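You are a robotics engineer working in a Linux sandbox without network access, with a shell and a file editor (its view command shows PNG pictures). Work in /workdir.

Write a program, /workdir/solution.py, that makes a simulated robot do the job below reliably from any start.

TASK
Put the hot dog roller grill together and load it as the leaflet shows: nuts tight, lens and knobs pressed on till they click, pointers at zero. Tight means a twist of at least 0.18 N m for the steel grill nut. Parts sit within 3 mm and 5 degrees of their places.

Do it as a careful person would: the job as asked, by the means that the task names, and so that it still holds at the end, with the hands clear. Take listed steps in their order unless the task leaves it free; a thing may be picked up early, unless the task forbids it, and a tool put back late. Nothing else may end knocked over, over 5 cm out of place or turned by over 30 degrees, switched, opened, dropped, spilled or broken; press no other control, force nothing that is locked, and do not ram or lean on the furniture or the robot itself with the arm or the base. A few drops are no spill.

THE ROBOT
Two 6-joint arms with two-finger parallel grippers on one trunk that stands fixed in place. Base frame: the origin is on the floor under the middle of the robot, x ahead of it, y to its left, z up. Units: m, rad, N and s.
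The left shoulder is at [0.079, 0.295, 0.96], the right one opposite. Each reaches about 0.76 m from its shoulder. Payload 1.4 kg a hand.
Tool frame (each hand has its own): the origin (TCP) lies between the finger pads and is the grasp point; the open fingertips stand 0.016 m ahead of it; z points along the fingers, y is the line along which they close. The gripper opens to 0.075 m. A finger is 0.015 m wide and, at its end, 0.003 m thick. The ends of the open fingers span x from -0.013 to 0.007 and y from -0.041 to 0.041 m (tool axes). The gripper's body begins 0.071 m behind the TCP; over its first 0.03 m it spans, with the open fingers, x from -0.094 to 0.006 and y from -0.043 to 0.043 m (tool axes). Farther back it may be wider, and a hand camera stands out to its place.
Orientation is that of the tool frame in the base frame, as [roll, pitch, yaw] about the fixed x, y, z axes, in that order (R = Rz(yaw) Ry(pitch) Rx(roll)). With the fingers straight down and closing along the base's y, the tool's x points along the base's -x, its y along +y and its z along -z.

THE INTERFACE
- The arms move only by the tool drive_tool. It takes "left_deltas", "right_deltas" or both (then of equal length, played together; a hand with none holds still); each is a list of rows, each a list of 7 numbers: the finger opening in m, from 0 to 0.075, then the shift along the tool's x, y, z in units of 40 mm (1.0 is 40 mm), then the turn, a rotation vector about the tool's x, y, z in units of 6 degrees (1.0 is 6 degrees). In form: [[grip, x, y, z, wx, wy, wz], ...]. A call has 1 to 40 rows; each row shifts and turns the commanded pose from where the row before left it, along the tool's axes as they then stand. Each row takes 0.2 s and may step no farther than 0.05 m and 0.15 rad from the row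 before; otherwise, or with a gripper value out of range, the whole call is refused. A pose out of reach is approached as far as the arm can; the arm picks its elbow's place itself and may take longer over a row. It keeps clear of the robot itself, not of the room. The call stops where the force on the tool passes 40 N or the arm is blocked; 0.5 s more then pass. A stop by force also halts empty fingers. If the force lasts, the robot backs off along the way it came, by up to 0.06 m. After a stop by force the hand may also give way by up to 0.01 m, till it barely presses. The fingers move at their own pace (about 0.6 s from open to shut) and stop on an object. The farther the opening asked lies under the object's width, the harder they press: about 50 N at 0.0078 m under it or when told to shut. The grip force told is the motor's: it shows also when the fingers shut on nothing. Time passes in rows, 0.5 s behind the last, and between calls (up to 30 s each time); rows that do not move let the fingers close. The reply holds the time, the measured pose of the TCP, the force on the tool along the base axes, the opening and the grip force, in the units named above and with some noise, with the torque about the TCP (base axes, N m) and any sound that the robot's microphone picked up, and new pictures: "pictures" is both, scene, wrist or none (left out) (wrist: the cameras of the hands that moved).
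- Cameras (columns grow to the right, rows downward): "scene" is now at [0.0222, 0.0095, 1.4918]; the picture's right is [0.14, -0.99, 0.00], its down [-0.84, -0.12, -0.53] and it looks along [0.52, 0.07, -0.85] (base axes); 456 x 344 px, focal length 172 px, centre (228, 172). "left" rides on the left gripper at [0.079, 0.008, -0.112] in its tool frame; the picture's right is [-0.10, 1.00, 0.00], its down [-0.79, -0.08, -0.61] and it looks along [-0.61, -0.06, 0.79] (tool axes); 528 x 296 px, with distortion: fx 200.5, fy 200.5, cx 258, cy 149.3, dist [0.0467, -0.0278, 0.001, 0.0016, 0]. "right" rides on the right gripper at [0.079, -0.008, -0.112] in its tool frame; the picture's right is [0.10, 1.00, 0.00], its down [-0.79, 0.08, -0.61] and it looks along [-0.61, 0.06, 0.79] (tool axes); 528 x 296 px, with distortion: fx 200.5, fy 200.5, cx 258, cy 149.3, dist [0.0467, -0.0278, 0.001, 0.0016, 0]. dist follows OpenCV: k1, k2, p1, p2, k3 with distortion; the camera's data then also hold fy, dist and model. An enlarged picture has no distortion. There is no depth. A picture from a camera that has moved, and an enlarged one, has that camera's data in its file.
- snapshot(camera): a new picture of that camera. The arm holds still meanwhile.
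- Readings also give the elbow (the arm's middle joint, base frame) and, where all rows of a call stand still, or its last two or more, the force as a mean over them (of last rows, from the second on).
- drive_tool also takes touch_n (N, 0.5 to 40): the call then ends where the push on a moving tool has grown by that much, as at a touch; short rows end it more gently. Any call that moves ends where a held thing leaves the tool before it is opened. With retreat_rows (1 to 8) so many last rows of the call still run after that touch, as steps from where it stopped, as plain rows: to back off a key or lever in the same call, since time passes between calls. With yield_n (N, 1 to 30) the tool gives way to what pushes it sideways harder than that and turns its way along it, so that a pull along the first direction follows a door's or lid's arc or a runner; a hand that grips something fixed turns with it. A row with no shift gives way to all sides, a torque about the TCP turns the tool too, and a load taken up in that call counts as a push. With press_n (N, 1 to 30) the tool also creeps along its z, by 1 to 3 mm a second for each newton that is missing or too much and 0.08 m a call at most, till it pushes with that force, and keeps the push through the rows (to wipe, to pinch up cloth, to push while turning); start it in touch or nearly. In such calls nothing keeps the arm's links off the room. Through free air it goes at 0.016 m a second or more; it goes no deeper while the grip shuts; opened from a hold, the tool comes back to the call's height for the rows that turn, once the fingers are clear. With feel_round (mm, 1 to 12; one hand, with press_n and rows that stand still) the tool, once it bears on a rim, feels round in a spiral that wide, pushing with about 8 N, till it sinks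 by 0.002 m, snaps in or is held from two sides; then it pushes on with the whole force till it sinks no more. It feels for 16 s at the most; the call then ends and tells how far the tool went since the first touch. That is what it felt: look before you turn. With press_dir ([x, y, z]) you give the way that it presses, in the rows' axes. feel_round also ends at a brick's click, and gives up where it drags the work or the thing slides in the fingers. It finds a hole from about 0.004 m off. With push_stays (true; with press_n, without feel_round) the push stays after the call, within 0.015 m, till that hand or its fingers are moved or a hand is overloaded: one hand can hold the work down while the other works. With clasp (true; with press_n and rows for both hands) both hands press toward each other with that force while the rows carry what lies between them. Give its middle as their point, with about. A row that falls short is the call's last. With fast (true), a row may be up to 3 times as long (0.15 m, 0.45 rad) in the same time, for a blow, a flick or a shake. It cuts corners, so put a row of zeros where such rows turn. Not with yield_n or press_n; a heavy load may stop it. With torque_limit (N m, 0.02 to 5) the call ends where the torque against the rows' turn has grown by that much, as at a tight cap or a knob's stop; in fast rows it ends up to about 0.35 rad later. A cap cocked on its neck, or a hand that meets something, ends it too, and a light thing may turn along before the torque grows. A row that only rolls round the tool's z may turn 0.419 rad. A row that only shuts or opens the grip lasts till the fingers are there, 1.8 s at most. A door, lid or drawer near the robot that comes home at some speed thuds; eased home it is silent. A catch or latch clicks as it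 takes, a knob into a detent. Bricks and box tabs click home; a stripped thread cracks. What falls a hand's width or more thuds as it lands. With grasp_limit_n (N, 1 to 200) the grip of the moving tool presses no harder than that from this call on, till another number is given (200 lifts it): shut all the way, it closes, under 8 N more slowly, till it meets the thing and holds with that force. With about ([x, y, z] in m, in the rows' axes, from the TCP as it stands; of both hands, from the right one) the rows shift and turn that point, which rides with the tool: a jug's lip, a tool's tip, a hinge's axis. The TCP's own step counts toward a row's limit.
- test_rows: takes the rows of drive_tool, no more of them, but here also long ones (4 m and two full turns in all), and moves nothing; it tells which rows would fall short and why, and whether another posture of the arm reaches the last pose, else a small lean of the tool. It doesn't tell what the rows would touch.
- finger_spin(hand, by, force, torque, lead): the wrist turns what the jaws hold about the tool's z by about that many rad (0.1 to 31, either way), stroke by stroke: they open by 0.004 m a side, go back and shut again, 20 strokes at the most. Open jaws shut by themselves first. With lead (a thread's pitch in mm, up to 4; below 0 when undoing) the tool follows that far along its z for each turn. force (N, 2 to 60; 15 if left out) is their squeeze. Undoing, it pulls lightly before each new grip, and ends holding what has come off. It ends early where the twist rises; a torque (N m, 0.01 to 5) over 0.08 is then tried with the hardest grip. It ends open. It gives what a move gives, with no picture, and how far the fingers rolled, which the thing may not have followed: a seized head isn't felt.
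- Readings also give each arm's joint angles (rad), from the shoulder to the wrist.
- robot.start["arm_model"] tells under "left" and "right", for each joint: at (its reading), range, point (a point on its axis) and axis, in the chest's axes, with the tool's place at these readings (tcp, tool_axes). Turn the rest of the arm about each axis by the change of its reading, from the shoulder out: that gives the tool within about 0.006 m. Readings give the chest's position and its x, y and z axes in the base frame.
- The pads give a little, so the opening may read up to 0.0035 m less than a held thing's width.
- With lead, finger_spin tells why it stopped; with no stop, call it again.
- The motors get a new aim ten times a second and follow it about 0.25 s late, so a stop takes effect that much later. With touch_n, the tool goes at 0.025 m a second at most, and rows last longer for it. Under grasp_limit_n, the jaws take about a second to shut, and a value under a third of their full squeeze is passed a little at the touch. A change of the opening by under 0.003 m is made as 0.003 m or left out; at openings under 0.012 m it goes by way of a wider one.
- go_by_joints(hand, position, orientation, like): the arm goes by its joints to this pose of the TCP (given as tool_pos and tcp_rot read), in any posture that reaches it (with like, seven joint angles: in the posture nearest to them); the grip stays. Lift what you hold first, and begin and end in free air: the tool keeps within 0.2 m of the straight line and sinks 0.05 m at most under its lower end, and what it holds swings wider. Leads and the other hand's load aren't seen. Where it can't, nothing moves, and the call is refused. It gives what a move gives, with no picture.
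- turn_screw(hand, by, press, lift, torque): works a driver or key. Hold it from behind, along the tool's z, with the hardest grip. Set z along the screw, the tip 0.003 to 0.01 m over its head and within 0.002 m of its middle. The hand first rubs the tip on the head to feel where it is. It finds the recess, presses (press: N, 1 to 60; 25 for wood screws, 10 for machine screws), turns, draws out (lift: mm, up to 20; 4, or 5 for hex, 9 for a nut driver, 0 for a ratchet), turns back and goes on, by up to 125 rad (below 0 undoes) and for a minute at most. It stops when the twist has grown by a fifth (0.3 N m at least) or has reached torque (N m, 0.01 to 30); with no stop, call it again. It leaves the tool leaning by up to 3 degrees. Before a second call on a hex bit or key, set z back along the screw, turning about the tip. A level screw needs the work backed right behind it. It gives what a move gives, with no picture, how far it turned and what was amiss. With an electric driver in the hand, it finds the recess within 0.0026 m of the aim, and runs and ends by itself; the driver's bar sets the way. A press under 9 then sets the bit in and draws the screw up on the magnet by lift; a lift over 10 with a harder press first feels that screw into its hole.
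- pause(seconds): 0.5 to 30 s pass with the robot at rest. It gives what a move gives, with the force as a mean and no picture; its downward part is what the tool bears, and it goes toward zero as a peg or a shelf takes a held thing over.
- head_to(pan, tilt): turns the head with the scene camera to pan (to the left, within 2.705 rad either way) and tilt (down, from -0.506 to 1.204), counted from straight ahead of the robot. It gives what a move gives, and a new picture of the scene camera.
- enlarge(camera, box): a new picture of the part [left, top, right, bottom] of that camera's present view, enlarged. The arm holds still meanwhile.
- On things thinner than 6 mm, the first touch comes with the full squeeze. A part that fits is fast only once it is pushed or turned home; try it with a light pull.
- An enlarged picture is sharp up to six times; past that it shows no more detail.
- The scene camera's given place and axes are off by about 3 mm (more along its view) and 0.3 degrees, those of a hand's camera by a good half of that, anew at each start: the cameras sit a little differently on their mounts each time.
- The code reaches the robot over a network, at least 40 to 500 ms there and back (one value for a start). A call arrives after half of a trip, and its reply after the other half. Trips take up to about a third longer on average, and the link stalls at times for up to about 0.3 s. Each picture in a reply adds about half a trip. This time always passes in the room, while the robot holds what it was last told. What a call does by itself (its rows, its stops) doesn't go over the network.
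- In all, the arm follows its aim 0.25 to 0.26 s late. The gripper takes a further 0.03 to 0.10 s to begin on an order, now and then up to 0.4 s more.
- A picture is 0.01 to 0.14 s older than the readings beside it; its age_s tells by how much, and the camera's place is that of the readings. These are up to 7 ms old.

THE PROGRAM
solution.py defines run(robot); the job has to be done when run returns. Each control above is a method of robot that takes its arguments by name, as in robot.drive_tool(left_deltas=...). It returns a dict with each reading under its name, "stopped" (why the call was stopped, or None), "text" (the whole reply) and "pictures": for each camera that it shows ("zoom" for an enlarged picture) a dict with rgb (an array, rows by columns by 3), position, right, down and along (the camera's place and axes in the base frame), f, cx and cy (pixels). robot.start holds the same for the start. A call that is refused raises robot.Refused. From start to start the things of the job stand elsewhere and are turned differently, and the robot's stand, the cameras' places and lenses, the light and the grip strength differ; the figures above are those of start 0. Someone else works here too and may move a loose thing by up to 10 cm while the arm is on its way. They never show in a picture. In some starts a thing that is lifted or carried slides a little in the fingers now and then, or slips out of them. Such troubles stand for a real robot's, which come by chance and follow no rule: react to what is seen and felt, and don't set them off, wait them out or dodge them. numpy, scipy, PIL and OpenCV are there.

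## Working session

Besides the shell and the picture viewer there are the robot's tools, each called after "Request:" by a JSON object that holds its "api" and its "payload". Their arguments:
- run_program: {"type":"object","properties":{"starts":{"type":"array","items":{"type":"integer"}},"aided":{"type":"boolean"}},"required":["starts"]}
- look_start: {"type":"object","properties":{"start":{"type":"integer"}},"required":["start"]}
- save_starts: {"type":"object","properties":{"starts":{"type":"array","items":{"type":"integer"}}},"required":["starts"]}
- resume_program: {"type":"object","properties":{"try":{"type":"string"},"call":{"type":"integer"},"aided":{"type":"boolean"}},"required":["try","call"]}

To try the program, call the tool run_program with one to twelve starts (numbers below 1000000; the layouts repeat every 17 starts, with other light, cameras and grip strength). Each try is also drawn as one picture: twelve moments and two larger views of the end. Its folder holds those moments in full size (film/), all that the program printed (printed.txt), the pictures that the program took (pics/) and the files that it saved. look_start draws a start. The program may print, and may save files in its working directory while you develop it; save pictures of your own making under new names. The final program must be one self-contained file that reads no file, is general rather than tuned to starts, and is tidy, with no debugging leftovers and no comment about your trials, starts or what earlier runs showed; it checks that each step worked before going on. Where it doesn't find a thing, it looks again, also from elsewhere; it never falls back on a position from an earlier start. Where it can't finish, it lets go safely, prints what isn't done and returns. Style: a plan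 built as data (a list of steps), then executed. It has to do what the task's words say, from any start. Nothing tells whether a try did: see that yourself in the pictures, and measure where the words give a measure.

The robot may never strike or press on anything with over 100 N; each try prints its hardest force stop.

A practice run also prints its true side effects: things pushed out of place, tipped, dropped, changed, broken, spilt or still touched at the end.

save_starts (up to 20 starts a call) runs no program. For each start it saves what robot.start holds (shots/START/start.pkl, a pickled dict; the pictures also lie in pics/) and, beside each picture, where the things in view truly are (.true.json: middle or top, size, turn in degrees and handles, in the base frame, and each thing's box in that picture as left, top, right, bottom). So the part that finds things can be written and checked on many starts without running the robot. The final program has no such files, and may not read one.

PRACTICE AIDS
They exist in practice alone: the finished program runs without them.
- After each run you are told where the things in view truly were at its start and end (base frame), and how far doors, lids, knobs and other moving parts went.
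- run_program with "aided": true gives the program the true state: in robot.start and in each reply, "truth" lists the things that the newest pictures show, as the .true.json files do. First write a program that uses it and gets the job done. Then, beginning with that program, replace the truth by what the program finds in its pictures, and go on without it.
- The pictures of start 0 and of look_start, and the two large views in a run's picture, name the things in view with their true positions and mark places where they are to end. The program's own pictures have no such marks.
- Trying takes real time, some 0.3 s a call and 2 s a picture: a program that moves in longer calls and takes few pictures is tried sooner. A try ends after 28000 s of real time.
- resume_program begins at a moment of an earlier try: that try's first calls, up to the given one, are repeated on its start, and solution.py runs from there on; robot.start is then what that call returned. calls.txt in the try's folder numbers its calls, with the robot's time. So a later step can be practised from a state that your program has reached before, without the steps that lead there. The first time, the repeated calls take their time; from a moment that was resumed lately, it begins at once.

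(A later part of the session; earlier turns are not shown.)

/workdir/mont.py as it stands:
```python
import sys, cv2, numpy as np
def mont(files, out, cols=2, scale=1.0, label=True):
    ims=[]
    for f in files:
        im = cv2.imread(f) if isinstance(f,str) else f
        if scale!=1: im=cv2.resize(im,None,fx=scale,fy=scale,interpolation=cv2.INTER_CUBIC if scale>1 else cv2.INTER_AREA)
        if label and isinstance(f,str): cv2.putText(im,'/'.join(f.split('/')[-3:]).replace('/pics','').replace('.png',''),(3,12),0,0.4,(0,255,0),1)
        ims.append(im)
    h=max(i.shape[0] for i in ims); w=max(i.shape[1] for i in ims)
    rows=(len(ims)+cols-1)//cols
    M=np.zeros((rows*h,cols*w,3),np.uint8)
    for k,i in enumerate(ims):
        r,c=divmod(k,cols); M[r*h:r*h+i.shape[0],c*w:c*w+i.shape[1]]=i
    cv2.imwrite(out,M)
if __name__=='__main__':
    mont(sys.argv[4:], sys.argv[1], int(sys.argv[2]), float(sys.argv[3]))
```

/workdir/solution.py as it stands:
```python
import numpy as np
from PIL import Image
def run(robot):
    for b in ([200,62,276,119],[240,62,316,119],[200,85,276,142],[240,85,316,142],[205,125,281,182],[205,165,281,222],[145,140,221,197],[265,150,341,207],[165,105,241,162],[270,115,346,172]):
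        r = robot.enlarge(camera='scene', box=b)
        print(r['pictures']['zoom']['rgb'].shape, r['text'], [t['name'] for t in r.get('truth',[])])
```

View /workdir/v/a.png

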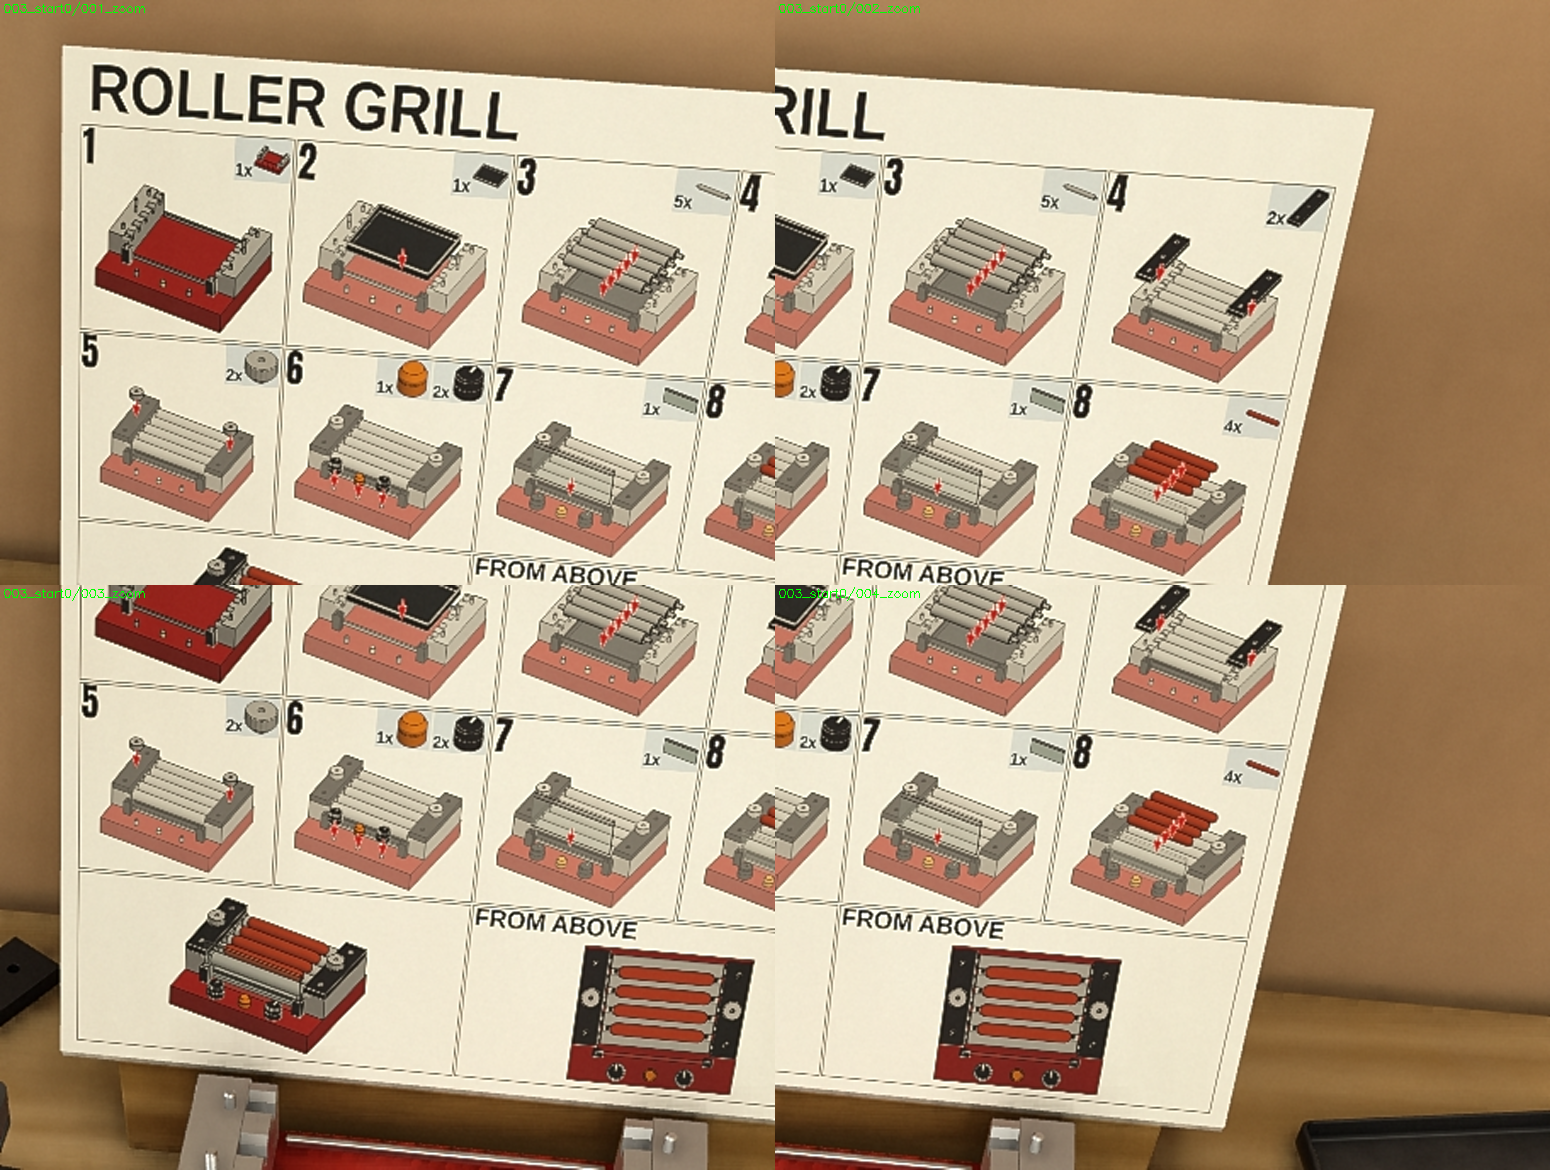

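View /workdir/v/b.png

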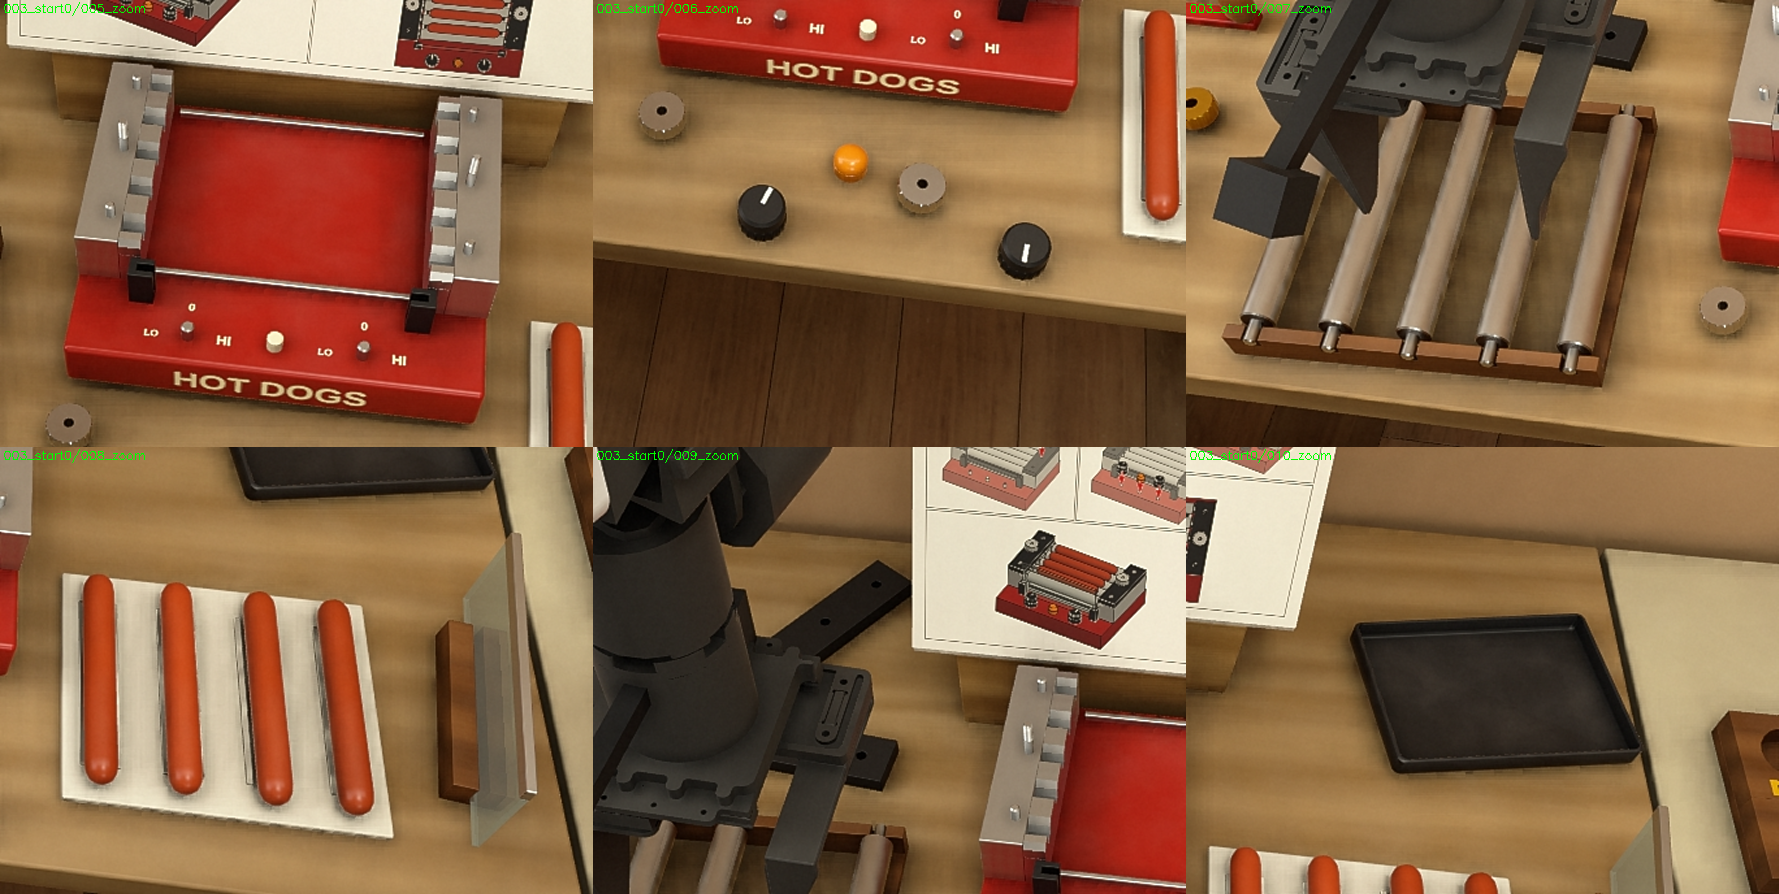

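```bash
cd /workdir; cat shots/0/pics/000_scene.true.json | head -c 1500; echo; python3 - <<'EOF'
import json,pickle,numpy as np
for s in range(17):
    T={}
    for c in ('scene','left','right'):
        d=json.load(open(f'shots/{s}/pics/000_{c}.true.json'))
        d = d if isinstance(d,list) else d.get('things',d)
        for t in d:
            T[(t['name'],tuple(t.get('centre',t.get('middle'))))]=t
    st=pickle.load(open(f'shots/{s}/start.pkl','rb'))
    print('== start',s,'L',st['left_tool_pos'],'R',st['right_tool_pos'],'head',st['head pan, tilt'],'chest',st['chest position'], 'f',st['pictures']['scene']['f'],st['pictures']['left']['f'])
    names=sorted(set(k[0] for k in T))
    for n in names:
        print('  ',n[:14],' '.join(f"({k[1][0]:.3f},{k[1][1]:.3f},{k[1][2]:.3f};{T[k].get('yaw')})" for k in T if k[0]==n)) if (s<3 or n not in('grill roller','smoked wiener')) else print('  ',n[:14],[f"({k[1][0]:.3f},{k[1][1]:.3f};{T[k].get('yaw')})" for k in T if k[0]==n][0::3])
EOF
```

```text
{"time_s": 0.0, "things": [{"name": "roller grill", "centre": [0.57, 0.015, 0.795], "size": [0.264, 0.215, 0.111], "yaw": -90.0, "tilt": 0, "foot_top_z": [0.74, 0.851], "box": [213, 133, 269, 179]}, {"name": "black drip pan", "centre": [0.71, -0.352, 0.748], "size": [0.172, 0.13, 0.016], "yaw": -79.0, "tilt": 0, "foot_top_z": [0.74, 0.756], "box": [291, 136, 329, 157]}, {"name": "grill roller", "centre": [0.462, 0.427, 0.76], "size": [0.206, 0.022, 0.022], "yaw": 2.0, "tilt": 11, "foot_top_z": [0.747, 0.773], "box": [152, 160, 163, 184]}, {"name": "grill roller", "centre": [0.463, 0.377, 0.76], "size": [0.206, 0.022, 0.022], "yaw": 2.0, "tilt": 11, "foot_top_z": [0.747, 0.773], "box": [162, 153, 176, 185]}, {"name": "grill roller", "centre": [0.465, 0.327, 0.76], "size": [0.206,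 0.022, 0.022], "yaw": 2.0, "tilt": 11, "foot_top_z": [0.747, 0.773], "box": [172, 153, 185, 186]}, {"name": "grill roller", "centre": [0.467, 0.277, 0.76], "size": [0.206, 0.022, 0.022], "yaw": 2.0, "tilt": 11, "foot_top_z": [0.747, 0.773], "box": [182, 163, 190, 187]}, {"name": "grill roller", "centre": [0.468, 0.226, 0.76], "size": [0.206, 0.022, 0.022], "yaw": 2.0, "tilt": 11, "foot_top_z": [0.747, 0.773], "box": [193, 153, 203, 188]}, {"name": "axle cover", "centre": [0.644, 0.315, 0.746], "size": [0.04, 0.152, 0.012], "yaw": -6.0, "tilt": 0, "foot_top_z": [0.74, 0.752], "box": [188, 142, 204, 149]}, {"name": "axle cover", "centre": [0.768, 0.318, 0.746], "size": [0.04, 0.152, 0.012], "yaw": 57.0,
== start 0 L [0.3275, 0.2214, 1.0039] R [0.2776, -0.4374, 0.9811] head [0.138, 1.012] chest [-0.0, 0.0002, 0.9598] f 172.3 200.5
   axle cover (0.644,0.315,0.746;-6.0) (0.768,0.318,0.746;57.0)
   black drip pan (0.710,-0.352,0.748;-79.0)
   grill knob (0.367,0.066,0.751;-109.0)
   grill roller (0.462,0.427,0.760;2.0) (0.463,0.377,0.760;2.0) (0.465,0.327,0.760;2.0) (0.467,0.277,0.760;2.0) (0.468,0.226,0.760;2.0)
   roller grill (0.570,0.015,0.795;-90.0)
   smoked wiener (0.468,-0.173,0.756;0.0) (0.468,-0.223,0.756;0.0) (0.468,-0.277,0.756;0.0) (0.468,-0.323,0.756;0.0)
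   splash guard (0.475,-0.403,0.782;-7.0)
   steel grill nu (0.425,0.138,0.749;-26.0)
== start 1 L [0.2464, 0.4803, 0.9828] R [0.2785, -0.4453, 0.9825] head [0.044, 0.869] chest [0.0001, 0.0001, 0.9601] f 195.8 200.5
   axle cover (0.647,0.318,0.746;-18.0) (0.747,0.367,0.746;-3.0)
   black drip pan (0.757,-0.343,0.748;-18.0)
   grill knob (0.406,0.085,0.751;177.0)
   grill roller (0.477,0.406,0.760;-2.0) (0.475,0.356,0.760;-2.0) (0.473,0.306,0.760;-2.0) (0.471,0.256,0.760;-2.0) (0.469,0.205,0.760;-2.0)
   roller grill (0.557,0.015,0.795;-90.0)
   smoked wiener (0.471,-0.180,0.756;0.0) (0.472,-0.230,0.756;0.0) (0.472,-0.283,0.756;0.0) (0.472,-0.330,0.756;0.0)
   splash guard (0.495,-0.408,0.782;0.0)
   steel grill nu (0.399,0.141,0.749;66.0)
== start 2 L [0.2542, 0.2966, 0.9832] R [0.3975, -0.302, 0.8836] head [0.623, 1.073] chest [-0.0001, 0.0001, 0.9601] f 213.6 200.5
   axle cover (0.354,0.762,0.746;179.0) (0.430,0.644,0.746;125.0)
   black drip pan (0.789,0.213,0.748;81.0)
   grill knob (0.287,0.260,0.751;93.0)
   grill roller (0.139,0.581,0.760;45.0) (0.175,0.546,0.760;45.0) (0.210,0.511,0.760;45.0) (0.246,0.476,0.760;45.0) (0.282,0.440,0.760;45.0)
   roller grill (0.463,0.343,0.795;-45.0)
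   smoked wiener (0.513,0.123,0.756;43.0) (0.547,0.086,0.756;43.0) (0.583,0.047,0.756;43.0) (0.615,0.012,0.756;43.0)
   splash guard (0.671,-0.024,0.782;42.0)
   steel grill nu (0.258,0.313,0.749;66.0)
== start 3 L [0.2607, 0.4687, 0.9838] R [0.2678, -0.4604, 0.9819] head [-0.185, 1.082] chest [-0.0001, 0.0002, 0.96] f 172.6 200.5
   axle cover (0.649,0.364,0.746;173.0) (0.773,0.347,0.746;77.0)
   black drip pan (0.753,-0.339,0.748;167.0)
   grill knob (0.430,0.030,0.751;-86.0)
   grill roller ['(0.474,0.353;-2.0)', '(0.469,0.203;-2.0)']
   roller grill (0.569,-0.035,0.795;-90.0)
   smoked wiener ['(0.475,-0.217;2.0)', '(0.480,-0.367;2.0)']
   splash guard (0.482,-0.463,0.782;1.0)
   steel grill nu (0.400,0.088,0.749;-24.0)
== start 4 L [0.2585, 0.4644, 1.0187] R [0.2636, -0.4579, 1.0025] head [-0.056, 0.916] chest [0.0002, -0.0001, 0.96] f 201.1 200.5
   axle cover (0.638,0.280,0.746;0.0) (0.731,0.283,0.746;1.0)
   black drip pan (0.674,-0.335,0.748;98.0)
   grill knob (0.404,0.063,0.751;-59.0)
   grill roller ['(0.494,0.400;0.0)', '(0.495,0.250;0.0)']
   roller grill (0.569,-0.035,0.795;-90.0)
   smoked wiener ['(0.452,-0.216;1.0)', '(0.455,-0.366;1.0)']
   splash guard (0.474,-0.455,0.782;2.0)
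   steel grill nu (0.437,0.143,0.749;-72.0)
== start 5 L [0.3065, 0.3015, 1.0306] R [0.2667, -0.3688, 1.0311] head [-0.464, 1.114] chest [-0.0, -0.0002, 0.9602] f 195.1 200.5
   axle cover (0.515,-0.030,0.746;3.0) (0.645,0.036,0.746;152.0)
   black drip pan (0.585,-0.667,0.748;-57.0)
   grill knob (0.242,-0.271,0.751;107.0)
   grill roller ['(0.337,0.062;3.0)', '(0.344,-0.088;3.0)']
   roller grill (0.420,-0.335,0.795;-90.0)
   smoked wiener ['(0.384,-0.512;-5.0)', '(0.370,-0.661;-5.0)']
   splash guard (0.378,-0.766,0.782;3.0)
   steel grill nu (0.241,-0.194,0.749;-99.0)
== start 6 L [0.2437, 0.483, 0.9829] R [0.278, -0.44, 1.0119] head [-0.056, 1.035] chest [-0.0002, -0.0, 0.9601] f 213.1 200.5
   axle cover (0.788,0.315,0.746;-7.0) (0.680,0.339,0.746;178.0)
   black drip pan (0.722,-0.308,0.748;22.0)
   grill knob (0.360,0.032,0.751;139.0)
   grill roller ['(0.512,0.448;-7.0)', '(0.493,0.300;-7.0)']
   roller grill (0.570,0.015,0.795;-90.0)
   smoked wiener ['(0.468,-0.174;0.0)', '(0.468,-0.324;0.0)']
   splash guard (0.501,-0.391,0.782;3.0)
   steel grill nu (0.445,0.182,0.749;-116.0)
== start 7 L [0.2392, 0.4871, 1.0146] R [0.2813, -0.4344, 0.9802] head [-0.044, 0.885] chest [0.0001, 0.0, 0.9597] f 232.0 200.5
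   axle cover (0.635,0.252,0.746;9.0) (0.744,0.392,0.746;-163.0)
   black drip pan (0.678,-0.287,0.748;-165.0)
   grill knob (0.402,0.078,0.751;98.0)
   grill roller ['(0.477,0.396;-1.0)', '(0.475,0.246;-1.0)']
   roller grill (0.570,0.015,0.795;-90.0)
   smoked wiener ['(0.445,-0.169;0.0)', '(0.445,-0.319;0.0)']
   splash guard (0.454,-0.390,0.782;4.0)
   steel grill nu (0.409,0.143,0.749;-99.0)
== start 8 L [0.3331, 0.2106, 0.9836] R [0.277, -0.4474, 1.0053] head [-0.08, 0.845] chest [-0.0001, -0.0, 0.9599] f 194.9 200.5
   axle cover (0.671,0.334,0.746;-7.0) (0.748,0.289,0.746;-175.0)
   black drip pan (0.752,-0.342,0.748;-168.0)
   grill knob (0.385,0.033,0.751;146.0)
   grill roller ['(0.498,0.423;-2.0)', '(0.494,0.273;-2.0)']
   roller grill (0.549,0.026,0.795;-89.0)
   smoked wiener ['(0.499,-0.177;1.0)', '(0.503,-0.327;1.0)']
   splash guard (0.507,-0.402,0.782;-11.0)
   steel grill nu (0.383,0.143,0.749;-79.0)
== start 9 L [0.2451, 0.4881, 0.9804] R [0.2773, -0.4391, 0.9813] head [0.045, 0.892] chest [-0.0001, 0.0001, 0.96] f 211.0 200.5
   axle cover (0.627,0.304,0.746;-8.0) (0.731,0.368,0.746;-157.0)
   black drip pan (0.688,-0.305,0.748;115.0)
   grill knob (0.392,0.096,0.751;-63.0)
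   grill roller ['(0.461,0.446;5.0)', '(0.473,0.296;5.0)']
   roller grill (0.570,0.015,0.795;-90.0)
   smoked wiener ['(0.462,-0.178;1.0)', '(0.465,-0.328;1.0)']
   splash guard (0.456,-0.412,0.782;5.0)
   steel grill nu (0.370,0.183,0.749;134.0)
== start 10 L [0.2468, 0.4818, 1.0271] R [0.277, -0.4436, 0.9821] head [0.112, 1.075] chest [0.0001, 0.0, 0.96] f 235.0 200.5
   axle cover (0.700,0.452,0.746;-71.0) (0.700,0.307,0.746;-123.0)
   black drip pan (0.734,-0.371,0.748;57.0)
   grill knob (0.430,0.023,0.751;-82.0)
   grill roller ['(0.490,0.433;-6.0)', '(0.473,0.284;-6.0)']
   roller grill (0.570,0.015,0.795;-90.0)
   smoked wiener ['(0.485,-0.169;-1.0)', '(0.483,-0.319;-1.0)']
   splash guard (0.478,-0.389,0.782;-4.0)
   steel grill nu (0.363,0.164,0.749;-26.0)
== start 11 L [0.3333, 0.2124, 0.9837] R [0.2784, -0.4422, 0.983] head [0.063, 0.995] chest [0.0001, 0.0, 0.9601] f 191.2 200.5
   axle cover (0.634,0.302,0.746;3.0) (0.711,0.344,0.746;179.0)
   black drip pan (0.689,-0.293,0.748;-166.0)
   grill knob (0.387,0.103,0.751;-4.0)
   grill roller ['(0.481,0.425;1.0)', '(0.484,0.275;1.0)']
   roller grill (0.570,0.015,0.795;-90.0)
   smoked wiener ['(0.465,-0.159;-3.0)', '(0.456,-0.309;-3.0)']
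   splash guard (0.483,-0.403,0.782;11.0)
   steel grill nu (0.408,0.158,0.749;178.0)
== start 12 L [0.3089, 0.2451, 1.0188] R [0.3035, -0.3886, 0.9801] head [0.117, 0.935] chest [0.0001, -0.0, 0.9599] f 234.7 200.5
   axle cover (0.752,0.513,0.746;-137.0) (0.438,0.564,0.746;-93.0)
   black drip pan (0.678,-0.215,0.748;-164.0)
   grill knob (0.390,0.169,0.751;-60.0)
   grill roller ['(0.489,0.483;-1.0)', '(0.488,0.333;-1.0)']
   roller grill (0.570,0.115,0.795;-90.0)
   smoked wiener ['(0.459,-0.073;-5.0)', '(0.447,-0.222;-5.0)']
   splash guard (0.449,-0.303,0.782;-3.0)
   steel grill nu (0.385,0.228,0.749;-11.0)
== start 13 L [0.2479, 0.4743, 1.0118] R [0.2734, -0.4472, 1.0114] head [-0.014, 0.986] chest [-0.0, -0.0001, 0.96] f 170.4 200.5
   axle cover (0.757,0.389,0.746;5.0) (0.616,0.275,0.746;-6.0)
   black drip pan (0.746,-0.313,0.748;-32.0)
   grill knob (0.413,0.018,0.751;-39.0)
   grill roller ['(0.463,0.388;-1.0)', '(0.461,0.238;-1.0)']
   roller grill (0.562,0.017,0.795;-90.0)
   smoked wiener ['(0.467,-0.172;0.0)', '(0.468,-0.322;0.0)']
   splash guard (0.449,-0.403,0.782;-2.0)
   steel grill nu (0.403,0.126,0.749;2.0)
== start 14 L [0.2466, 0.4809, 1.0033] R [0.2771, -0.4429, 1.0262] head [-0.023, 1.065] chest [0.0001, -0.0001, 0.9603] f 205.2 200.5
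   axle cover (0.645,0.280,0.746;4.0) (0.720,0.344,0.746;-168.0)
   black drip pan (0.702,-0.302,0.748;-61.0)
   grill knob (0.419,0.033,0.751;-168.0)
   grill roller ['(0.493,0.412;1.0)', '(0.497,0.262;1.0)']
   roller grill (0.570,0.015,0.795;-90.0)
   smoked wiener ['(0.468,-0.174;0.0)', '(0.468,-0.324;0.0)']
   splash guard (0.491,-0.392,0.782;3.0)
   steel grill nu (0.427,0.134,0.749;-52.0)
== start 15 L [0.3165, 0.3472, 0.9822] R [0.1591, -0.5379, 0.9834] head [-0.532, 1.112] chest [0.0001, 0.0001, 0.96] f 206.0 200.5
   axle cover (0.625,-0.093,0.746;89.0) (0.607,0.069,0.746;142.0)
   black drip pan (0.592,-0.653,0.748;-65.0)
   grill knob (0.252,-0.289,0.751;-101.0)
   grill roller ['(0.421,0.090;-12.0)', '(0.390,-0.057;-12.0)']
   roller grill (0.407,-0.340,0.795;-85.0)
   smoked wiener ['(0.326,-0.527;4.0)', '(0.336,-0.677;4.0)']
   splash guard (0.330,-0.757,0.782;1.0)
   steel grill nu (0.215,-0.216,0.749;-155.0)
== start 16 L [0.247, 0.4823, 0.9822] R [0.3158, -0.1064, 0.9836] head [0.084, 1.056] chest [0.0001, 0.0, 0.96] f 223.5 200.5
   axle cover (0.642,0.303,0.746;0.0) (0.738,0.355,0.746;-27.0)
   black drip pan (0.732,-0.287,0.748;128.0)
   grill knob (0.427,0.033,0.751;-68.0)
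   grill roller ['(0.495,0.420;-5.0)', '(0.483,0.270;-5.0)']
   roller grill (0.570,0.015,0.795;-90.0)
   smoked wiener ['(0.468,-0.173;0.0)', '(0.468,-0.323;0.0)']
   splash guard (0.492,-0.395,0.782;-3.0)
   steel grill nu (0.406,0.141,0.749;-136.0)
```

```bash
cd /workdir; python3 mont.py v/a.png 4 1 $(for s in 1 2 3 4 5 6 7 8 9 10 11 12 13 14 15 16; do echo shots/$s/pics/000_scene.png; done)
```

```text
(no output)
```

View /workdir/v/a.png

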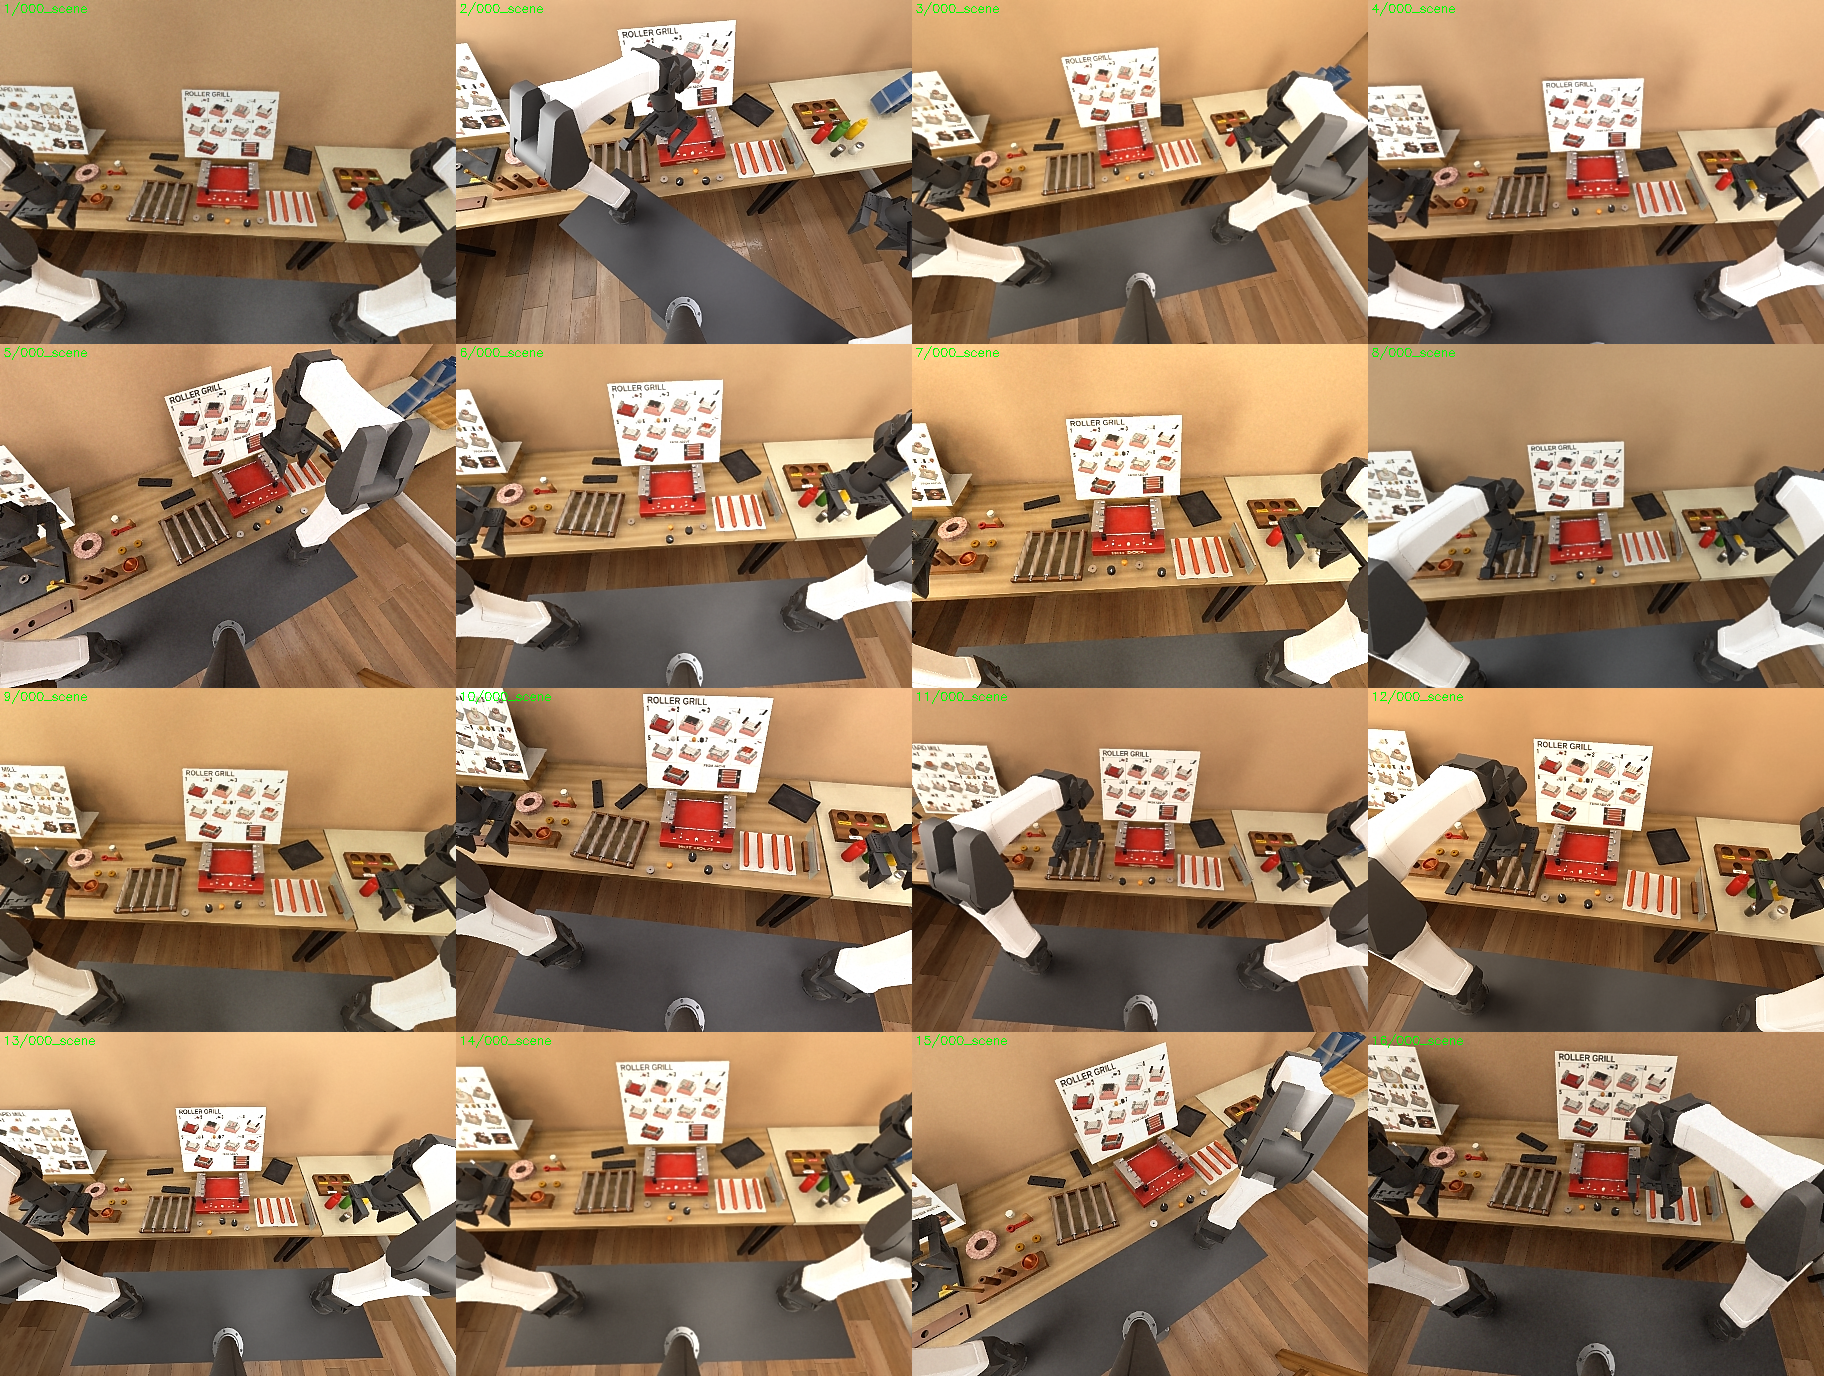

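```bash
mkdir -p /workdir/src /workdir/exp; cd /workdir; cat > src/kin0.py <<'EOF'
import time, pickle
import numpy as np, cv2
from scipy.spatial.transform import Rotation as Rot
SIDE={'left':1.0,'right':-1.0}
def Rx(a): c,s=np.cos(a),np.sin(a); return np.array([[1,0,0],[0,c,-s],[0,s,c]])
def Ry(a): c,s=np.cos(a),np.sin(a); return np.array([[c,0,s],[0,1,0],[-s,0,c]])
def Rz(a): c,s=np.cos(a),np.sin(a); return np.array([[c,-s,0],[s,c,0],[0,0,1]])
def pose(R=None,p=(0,0,0)):
    T=np.eye(4); T[:3,3]=p
    if R is not None: T[:3,:3]=R
    return T
def inv(T): return pose(T[:3,:3].T,-T[:3,:3].T@T[:3,3])
def rotvec(R): return Rot.from_matrix(R).as_rotvec()
def expR(v): return Rot.from_rotvec(v).as_matrix()
L1,L2,L3,L4,L5,OFF,BEND=0.02,0.264,0.2523,0.074,0.1664,0.0437,0.2404
QMIN=np.array([-2.583,-1.535,0.035,-1.535,0.035,-2.059]); QMAX=np.array([3.019,2.059,3.054,1.535,3.106,2.059])
def fk(hand,q,full=False):
    s=SIDE[hand]; R=Rz(-s*q[0]); p=np.array([0.06,0.3*s,0.96])+R@[L1,0,0]; P=[p]
    p=p+R@Ry(q[1])@[0,0,L2]; P.append(p)
    p=p+R@Ry(q[1]+q[2]-BEND)@[0,0,L3]; P.append(p)
    R=R@Ry(q[1]+q[2]+q[3]); p=p+R@[0,0,L4]; P.append(p)
    R=R@Rx(-s*(q[4]-np.pi/2))@Rz(-s*q[5])
    T=pose(R,p+R@[OFF,0,L5])
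    return (T,P) if full else T
def ik(hand,T):
    s=SIDE[hand]; R=T[:3,:3]; w=T[:3,3]-R@[OFF,0,L5]-[0.06,0.3*s,0.96]
    phi=np.arctan2(w[1],w[0]); Rl=Rz(-phi)@R; z=Rl[:,2]
    a5=np.arctan2(z[0],z[2])%(2*np.pi); b=-np.arcsin(np.clip(z[1],-1,1))
    Rr=(Ry(a5)@Rx(b)).T@Rl; c=np.arctan2(Rr[1,0],Rr[0,0])
    r=np.hypot(w[0],w[1])-L1-L4*np.sin(a5); h=w[2]-L4*np.cos(a5); d=np.hypot(r,h)
    if d>L2+L3: return None
    e=np.arccos((d*d-L2*L2-L3*L3)/(2*L2*L3)); a2=np.arctan2(r,h)-np.arctan2(L3*np.sin(e),L2+L3*np.cos(e))
    q=np.array([-s*phi,a2,e+BEND,a5-a2-e-BEND,np.pi/2-s*b,-s*c])
    return q if np.all(q>=QMIN) and np.all(q<=QMAX) else None
def read_pose(r,hand): return pose(Rot.from_euler('xyz',r[hand+'_tcp_rot']).as_matrix(),r[hand+'_tool_pos'])
def read_q(r,hand): return np.array(r[hand+'_joint angles'])[[0,1,3,4,5,6]]
DOWN=np.diag([-1.,1,-1])
def rows_between(A,B,grip,step=0.03,turn=0.12):
    n=int(max(1,np.ceil(np.linalg.norm(B[:3,3]-A[:3,3])/step),np.ceil(np.linalg.norm(rotvec(A[:3,:3].T@B[:3,:3]))/turn)))
    w=rotvec(A[:3,:3].T@B[:3,:3])/n; dp=(B[:3,3]-A[:3,3])/n; R=A[:3,:3]; rows=[]
    for i in range(n):
        rows.append([grip,*(R.T@dp/0.04),*(w/np.radians(6))]); R=R@expR(w)
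    return [[float(x) for x in r] for r in rows]
EOF
cat > exp/e1.py <<'EOF'
def run(robot):
    np.set_printoptions(precision=4,suppress=True,linewidth=200)
    h='left'; T0=read_pose(robot.start,h); cmd=T0.copy()
    def show(tag,r):
        T=read_pose(r,h); q=read_q(r,h)
        print(tag,'t',r['t'],'err mm',((T[:3,3]-cmd[:3,3])*1000).round(1),'deg',np.degrees(rotvec(T[:3,:3]@cmd[:3,:3].T)).round(2),'dq',np.degrees(q-ik(h,cmd)).round(2),'fk',((fk(h,q)-T)[:3,3]*1000).round(1),'F',r[h+'_contact_force'],r['stopped'],'rt %.1f'%(time.time()-t0))
    def go(T,tag,g=0.075,**k):
        nonlocal cmd
        r=robot.drive_tool(left_deltas=rows_between(cmd,T,g),**k); cmd=T.copy(); show(tag,r); return r
    t0=time.time()
    for i in range(3): r=go(cmd,'zero')
    print(r['text'])
    A=pose(DOWN@Ry(-0.3),[0.5,0.15,0.95])
    go(A,'A')
    for i in range(2): go(cmd,'zero')
    r=robot.pause(seconds=2); show('pause',r)
    for ax in range(3):
        for sgn in (1,-1):
            for i in range(6):
                T=cmd.copy(); T[ax,3]+=sgn*0.001; go(T,f'step {ax} {sgn}')
    go(pose(DOWN@Ry(-0.5),[0.6,0.15,0.95]),'B')
    go(cmd,'shut',g=0.0); go(cmd,'zero',g=0.0,pictures='both'); go(cmd,'open',pictures='wrist')
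    print(robot.test_rows(left_deltas=rows_between(cmd,pose(DOWN,[0.6,0.15,0.95]),0.075))['text'])
EOF
cat src/kin0.py exp/e1.py > solution.py; python3 - <<'EOF'
import sys; sys.path.insert(0,'src')
from kin0 import *
for s in range(0,17,4):
    st=pickle.load(open(f'shots/{s}/start.pkl','rb'))
    for h in SIDE:
        T=read_pose(st,h); q=read_q(st,h)
        print(((fk(h,q)-T)[:3,3]*1000).round(1), np.degrees(rotvec(fk(h,q)[:3,:3].T@T[:3,:3])).round(2), (ik(h,T)-q).round(3))
print(DOWN@Ry(-0.3))
EOF
```

```text
[ 0.4 -0.3  0.3] [-0.06  0.07 -0.08] [-0.    -0.001  0.002  0.     0.001  0.001]
[0.7 0.  0.2] [0.01 0.03 0.03] [-0.001 -0.002  0.003 -0.     0.    -0.001]
[0.1 0.6 0.1] [ 0.09 -0.11  0.03] [ 0.    -0.002  0.002 -0.001 -0.002 -0.   ]
[0.2 0.4 0.1] [ 0.04 -0.07 -0.02] [-0.001 -0.001  0.001 -0.001 -0.    -0.002]
[ 0.4  0.3 -0.2] [ 0.02 -0.02  0.03] [ 0.001 -0.002  0.001 -0.    -0.     0.001]
[-0.1 -0.  -0.4] [ 0.08 -0.16 -0.02] [ 0.    -0.002  0.001 -0.001 -0.    -0.   ]
[0.2 0.2 0. ] [ 0.03 -0.02 -0.02] [ 0.001 -0.001  0.001 -0.001 -0.     0.001]
[ 0.5 -0.3  0.1] [-0.12 -0.   -0.02] [-0.001 -0.002  0.002  0.    -0.002 -0.001]
[ 0.  -0.  -0.3] [-0.06 -0.05  0.02] [-0.    -0.001 -0.     0.     0.    -0.   ]
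[0.3 0.2 0.1] [ 0.02  0.14 -0.03] [-0.     0.001 -0.     0.002 -0.001 -0.001]
[[-0.95533649  0.          0.29552021]
 [ 0.          1.          0.        ]
 [-0.29552021  0.         -0.95533649]]
```

Request:
{"api": "run_program", "payload": {"starts": [0]}}

```text
start 0: the program crashed; ended at 44 s after 44 calls; force stops 0; side effects: none; picture: runs/004_start0/film.png
truly, at the start (base frame, m): roller grill middle [0.57, 0.015, 0.795], turned -90.0 degrees; black drip pan middle [0.71, -0.352, 0.748], turned -79.0 degrees; grill roller middle [0.462, 0.427, 0.76], turned 2.0 degrees; grill roller middle [0.463, 0.377, 0.76], turned 2.0 degrees; grill roller middle [0.465, 0.327, 0.76], turned 2.0 degrees; grill roller middle [0.467, 0.277, 0.76], turned 2.0 degrees; grill roller middle [0.468, 0.226, 0.76], turned 2.0 degrees; axle cover middle [0.644, 0.315, 0.746], turned -6.0 degrees; axle cover middle [0.768, 0.318, 0.746], turned 57.0 degrees; splash guard middle [0.475, -0.403, 0.782], turned -7.0 degrees; smoked wiener middle [0.468, -0.173, 0.756], turned 0.0 degrees; smoked wiener middle [0.468, -0.223, 0.756], turned 0.0 degrees; smoked wiener middle [0.468, -0.277, 0.756], turned 0.0 degrees; smoked wiener middle [0.468, -0.323, 0.756], turned 0.0 degrees; steel grill nut middle [0.425, 0.138, 0.749], turned -26.0 degrees; grill knob middle [0.367, 0.066, 0.751], turned -109.0 degrees
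truly, at the end (base frame, m): roller grill middle [0.57, 0.015, 0.795], turned -90.0 degrees; black drip pan middle [0.71, -0.352, 0.748], turned -79.0 degrees; grill roller middle [0.462, 0.427, 0.76], turned 2.0 degrees; grill roller middle [0.463, 0.377, 0.76], turned 2.0 degrees; grill roller middle [0.465, 0.327, 0.76], turned 2.0 degrees; grill roller middle [0.467, 0.277, 0.76], turned 2.0 degrees; grill roller middle [0.468, 0.226, 0.76], turned 2.0 degrees; axle cover middle [0.644, 0.315, 0.746], turned -6.0 degrees; axle cover middle [0.768, 0.318, 0.746], turned 57.0 degrees; splash guard middle [0.475, -0.403, 0.782], turned -7.0 degrees; smoked wiener middle [0.468, -0.173, 0.756], turned 0.0 degrees; smoked wiener middle [0.468, -0.223, 0.756], turned 0.0 degrees; smoked wiener middle [0.468, -0.277, 0.756], turned 0.0 degrees; smoked wiener middle [0.468, -0.323, 0.756], turned 0.0 degrees; steel grill nut middle [0.425, 0.138, 0.749], turned -26.0 degrees; grill knob middle [0.367, 0.066, 0.751], turned -109.0 degrees
.11 -0.15] dq [-0.1  -0.01 -0.43  0.2  -0.27 -0.22] fk [ 0.5 -0.5  0.5] F [-0.2, 0.4, 0.0] None rt 26.4
step 2 1 t 35.6 err mm [0.3 0.2 1.5] deg [-0.2  -0.11 -0.15] dq [-0.1  -0.05 -0.3   0.17 -0.27 -0.22] fk [ 0.1 -0.1  0.3] F [-0.6, -0.1, 0.3] None rt 27.1
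step 2 1 t 36.5 err mm [0.1 0.6 1.7] deg [-0.2  -0.11 -0.15] dq [-0.1  -0.1  -0.29  0.2  -0.27 -0.22] fk [ 0.1 -0.5  0.3] F [-0.9, -0.5, 0.0] None rt 27.6
step 2 -1 t 37.4 err mm [-0.1  0.5  2.4] deg [-0.2  -0.11 -0.15] dq [-0.1  -0.05 -0.53  0.34 -0.27 -0.22] fk [ 0.6 -0.5  0.4] F [0.3, 0.6, 0.1] None rt 28.3
step 2 -1 t 38.3 err mm [0.2 0.2 3. ] deg [-0.2  -0.11 -0.15] dq [-0.1  -0.01 -0.72  0.48 -0.27 -0.22] fk [ 0.3 -0.2  0.3] F [-0.5, 0.4, 0.2] None rt 28.9
step 2 -1 t 39.2 err mm [-0.6  0.4  1.7] deg [-0.09  0.17 -0.12] dq [-0.1   0.03 -0.49  0.57 -0.27 -0.22] fk [ 0.1 -0.   0.2] F [-0.1, -0.4, 0.0] None rt 29.9
step 2 -1 t 40.1 err mm [0.1 0.4 2.6] deg [-0.2   0.   -0.15] dq [-0.1   0.07 -0.79  0.59 -0.27 -0.22] fk [ 0.3 -0.3  0.4] F [0.2, -0.4, 0.4] None rt 30.4
step 2 -1 t 41.0 err mm [0.  0.6 2.2] deg [-0.2   0.06 -0.15] dq [-0.1   0.22 -0.79  0.56 -0.27 -0.22] fk [ 0.5 -0.6 -0.3] F [0.2, -0.3, -0.5] None rt 31.0
step 2 -1 t 42.0 err mm [-0.1  0.3  1.3] deg [-0.2   0.06 -0.15] dq [-0.1   0.25 -0.68  0.52 -0.27 -0.22] fk [ 0.4 -0.2 -0.2] F [-0.3, -0.1, 0.1] None rt 31.6
Traceback (most recent call last):
  File "solution.py", line 64, in run
    go(pose(DOWN@Ry(-0.5),[0.6,0.15,0.95]),'B')
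    ~~^^^^^^^^^^^^^^^^^^^^^^^^^^^^^^^^^^^^^^^^^
  File "solution.py", line 52, in go
    r=robot.drive_tool(left_deltas=rows_between(cmd,T,g),**k); cmd=T.copy(); show(tag,r); return r
                                                                             ~~~~^^^^^^^
  File "solution.py", line 49, in show
    print(tag,'t',r['t'],'err mm',((T[:3,3]-cmd[:3,3])*1000).round(1),'deg',np.degrees(rotvec(T[:3,:3]@cmd[:3,:3].T)).round(2),'dq',np.degrees(q-ik(h,cmd)).round(2),'fk',((fk(h,q)-T)[:3,3]*1000).round(1),'F',r[h+'_contact_force'],r['stopped'],'rt %.1f'%(time.time()-t0))
                                                                                                                                               ~^~~~~~~~~~
TypeError: unsupported operand type(s) for -: 'float' and 'NoneType'
```

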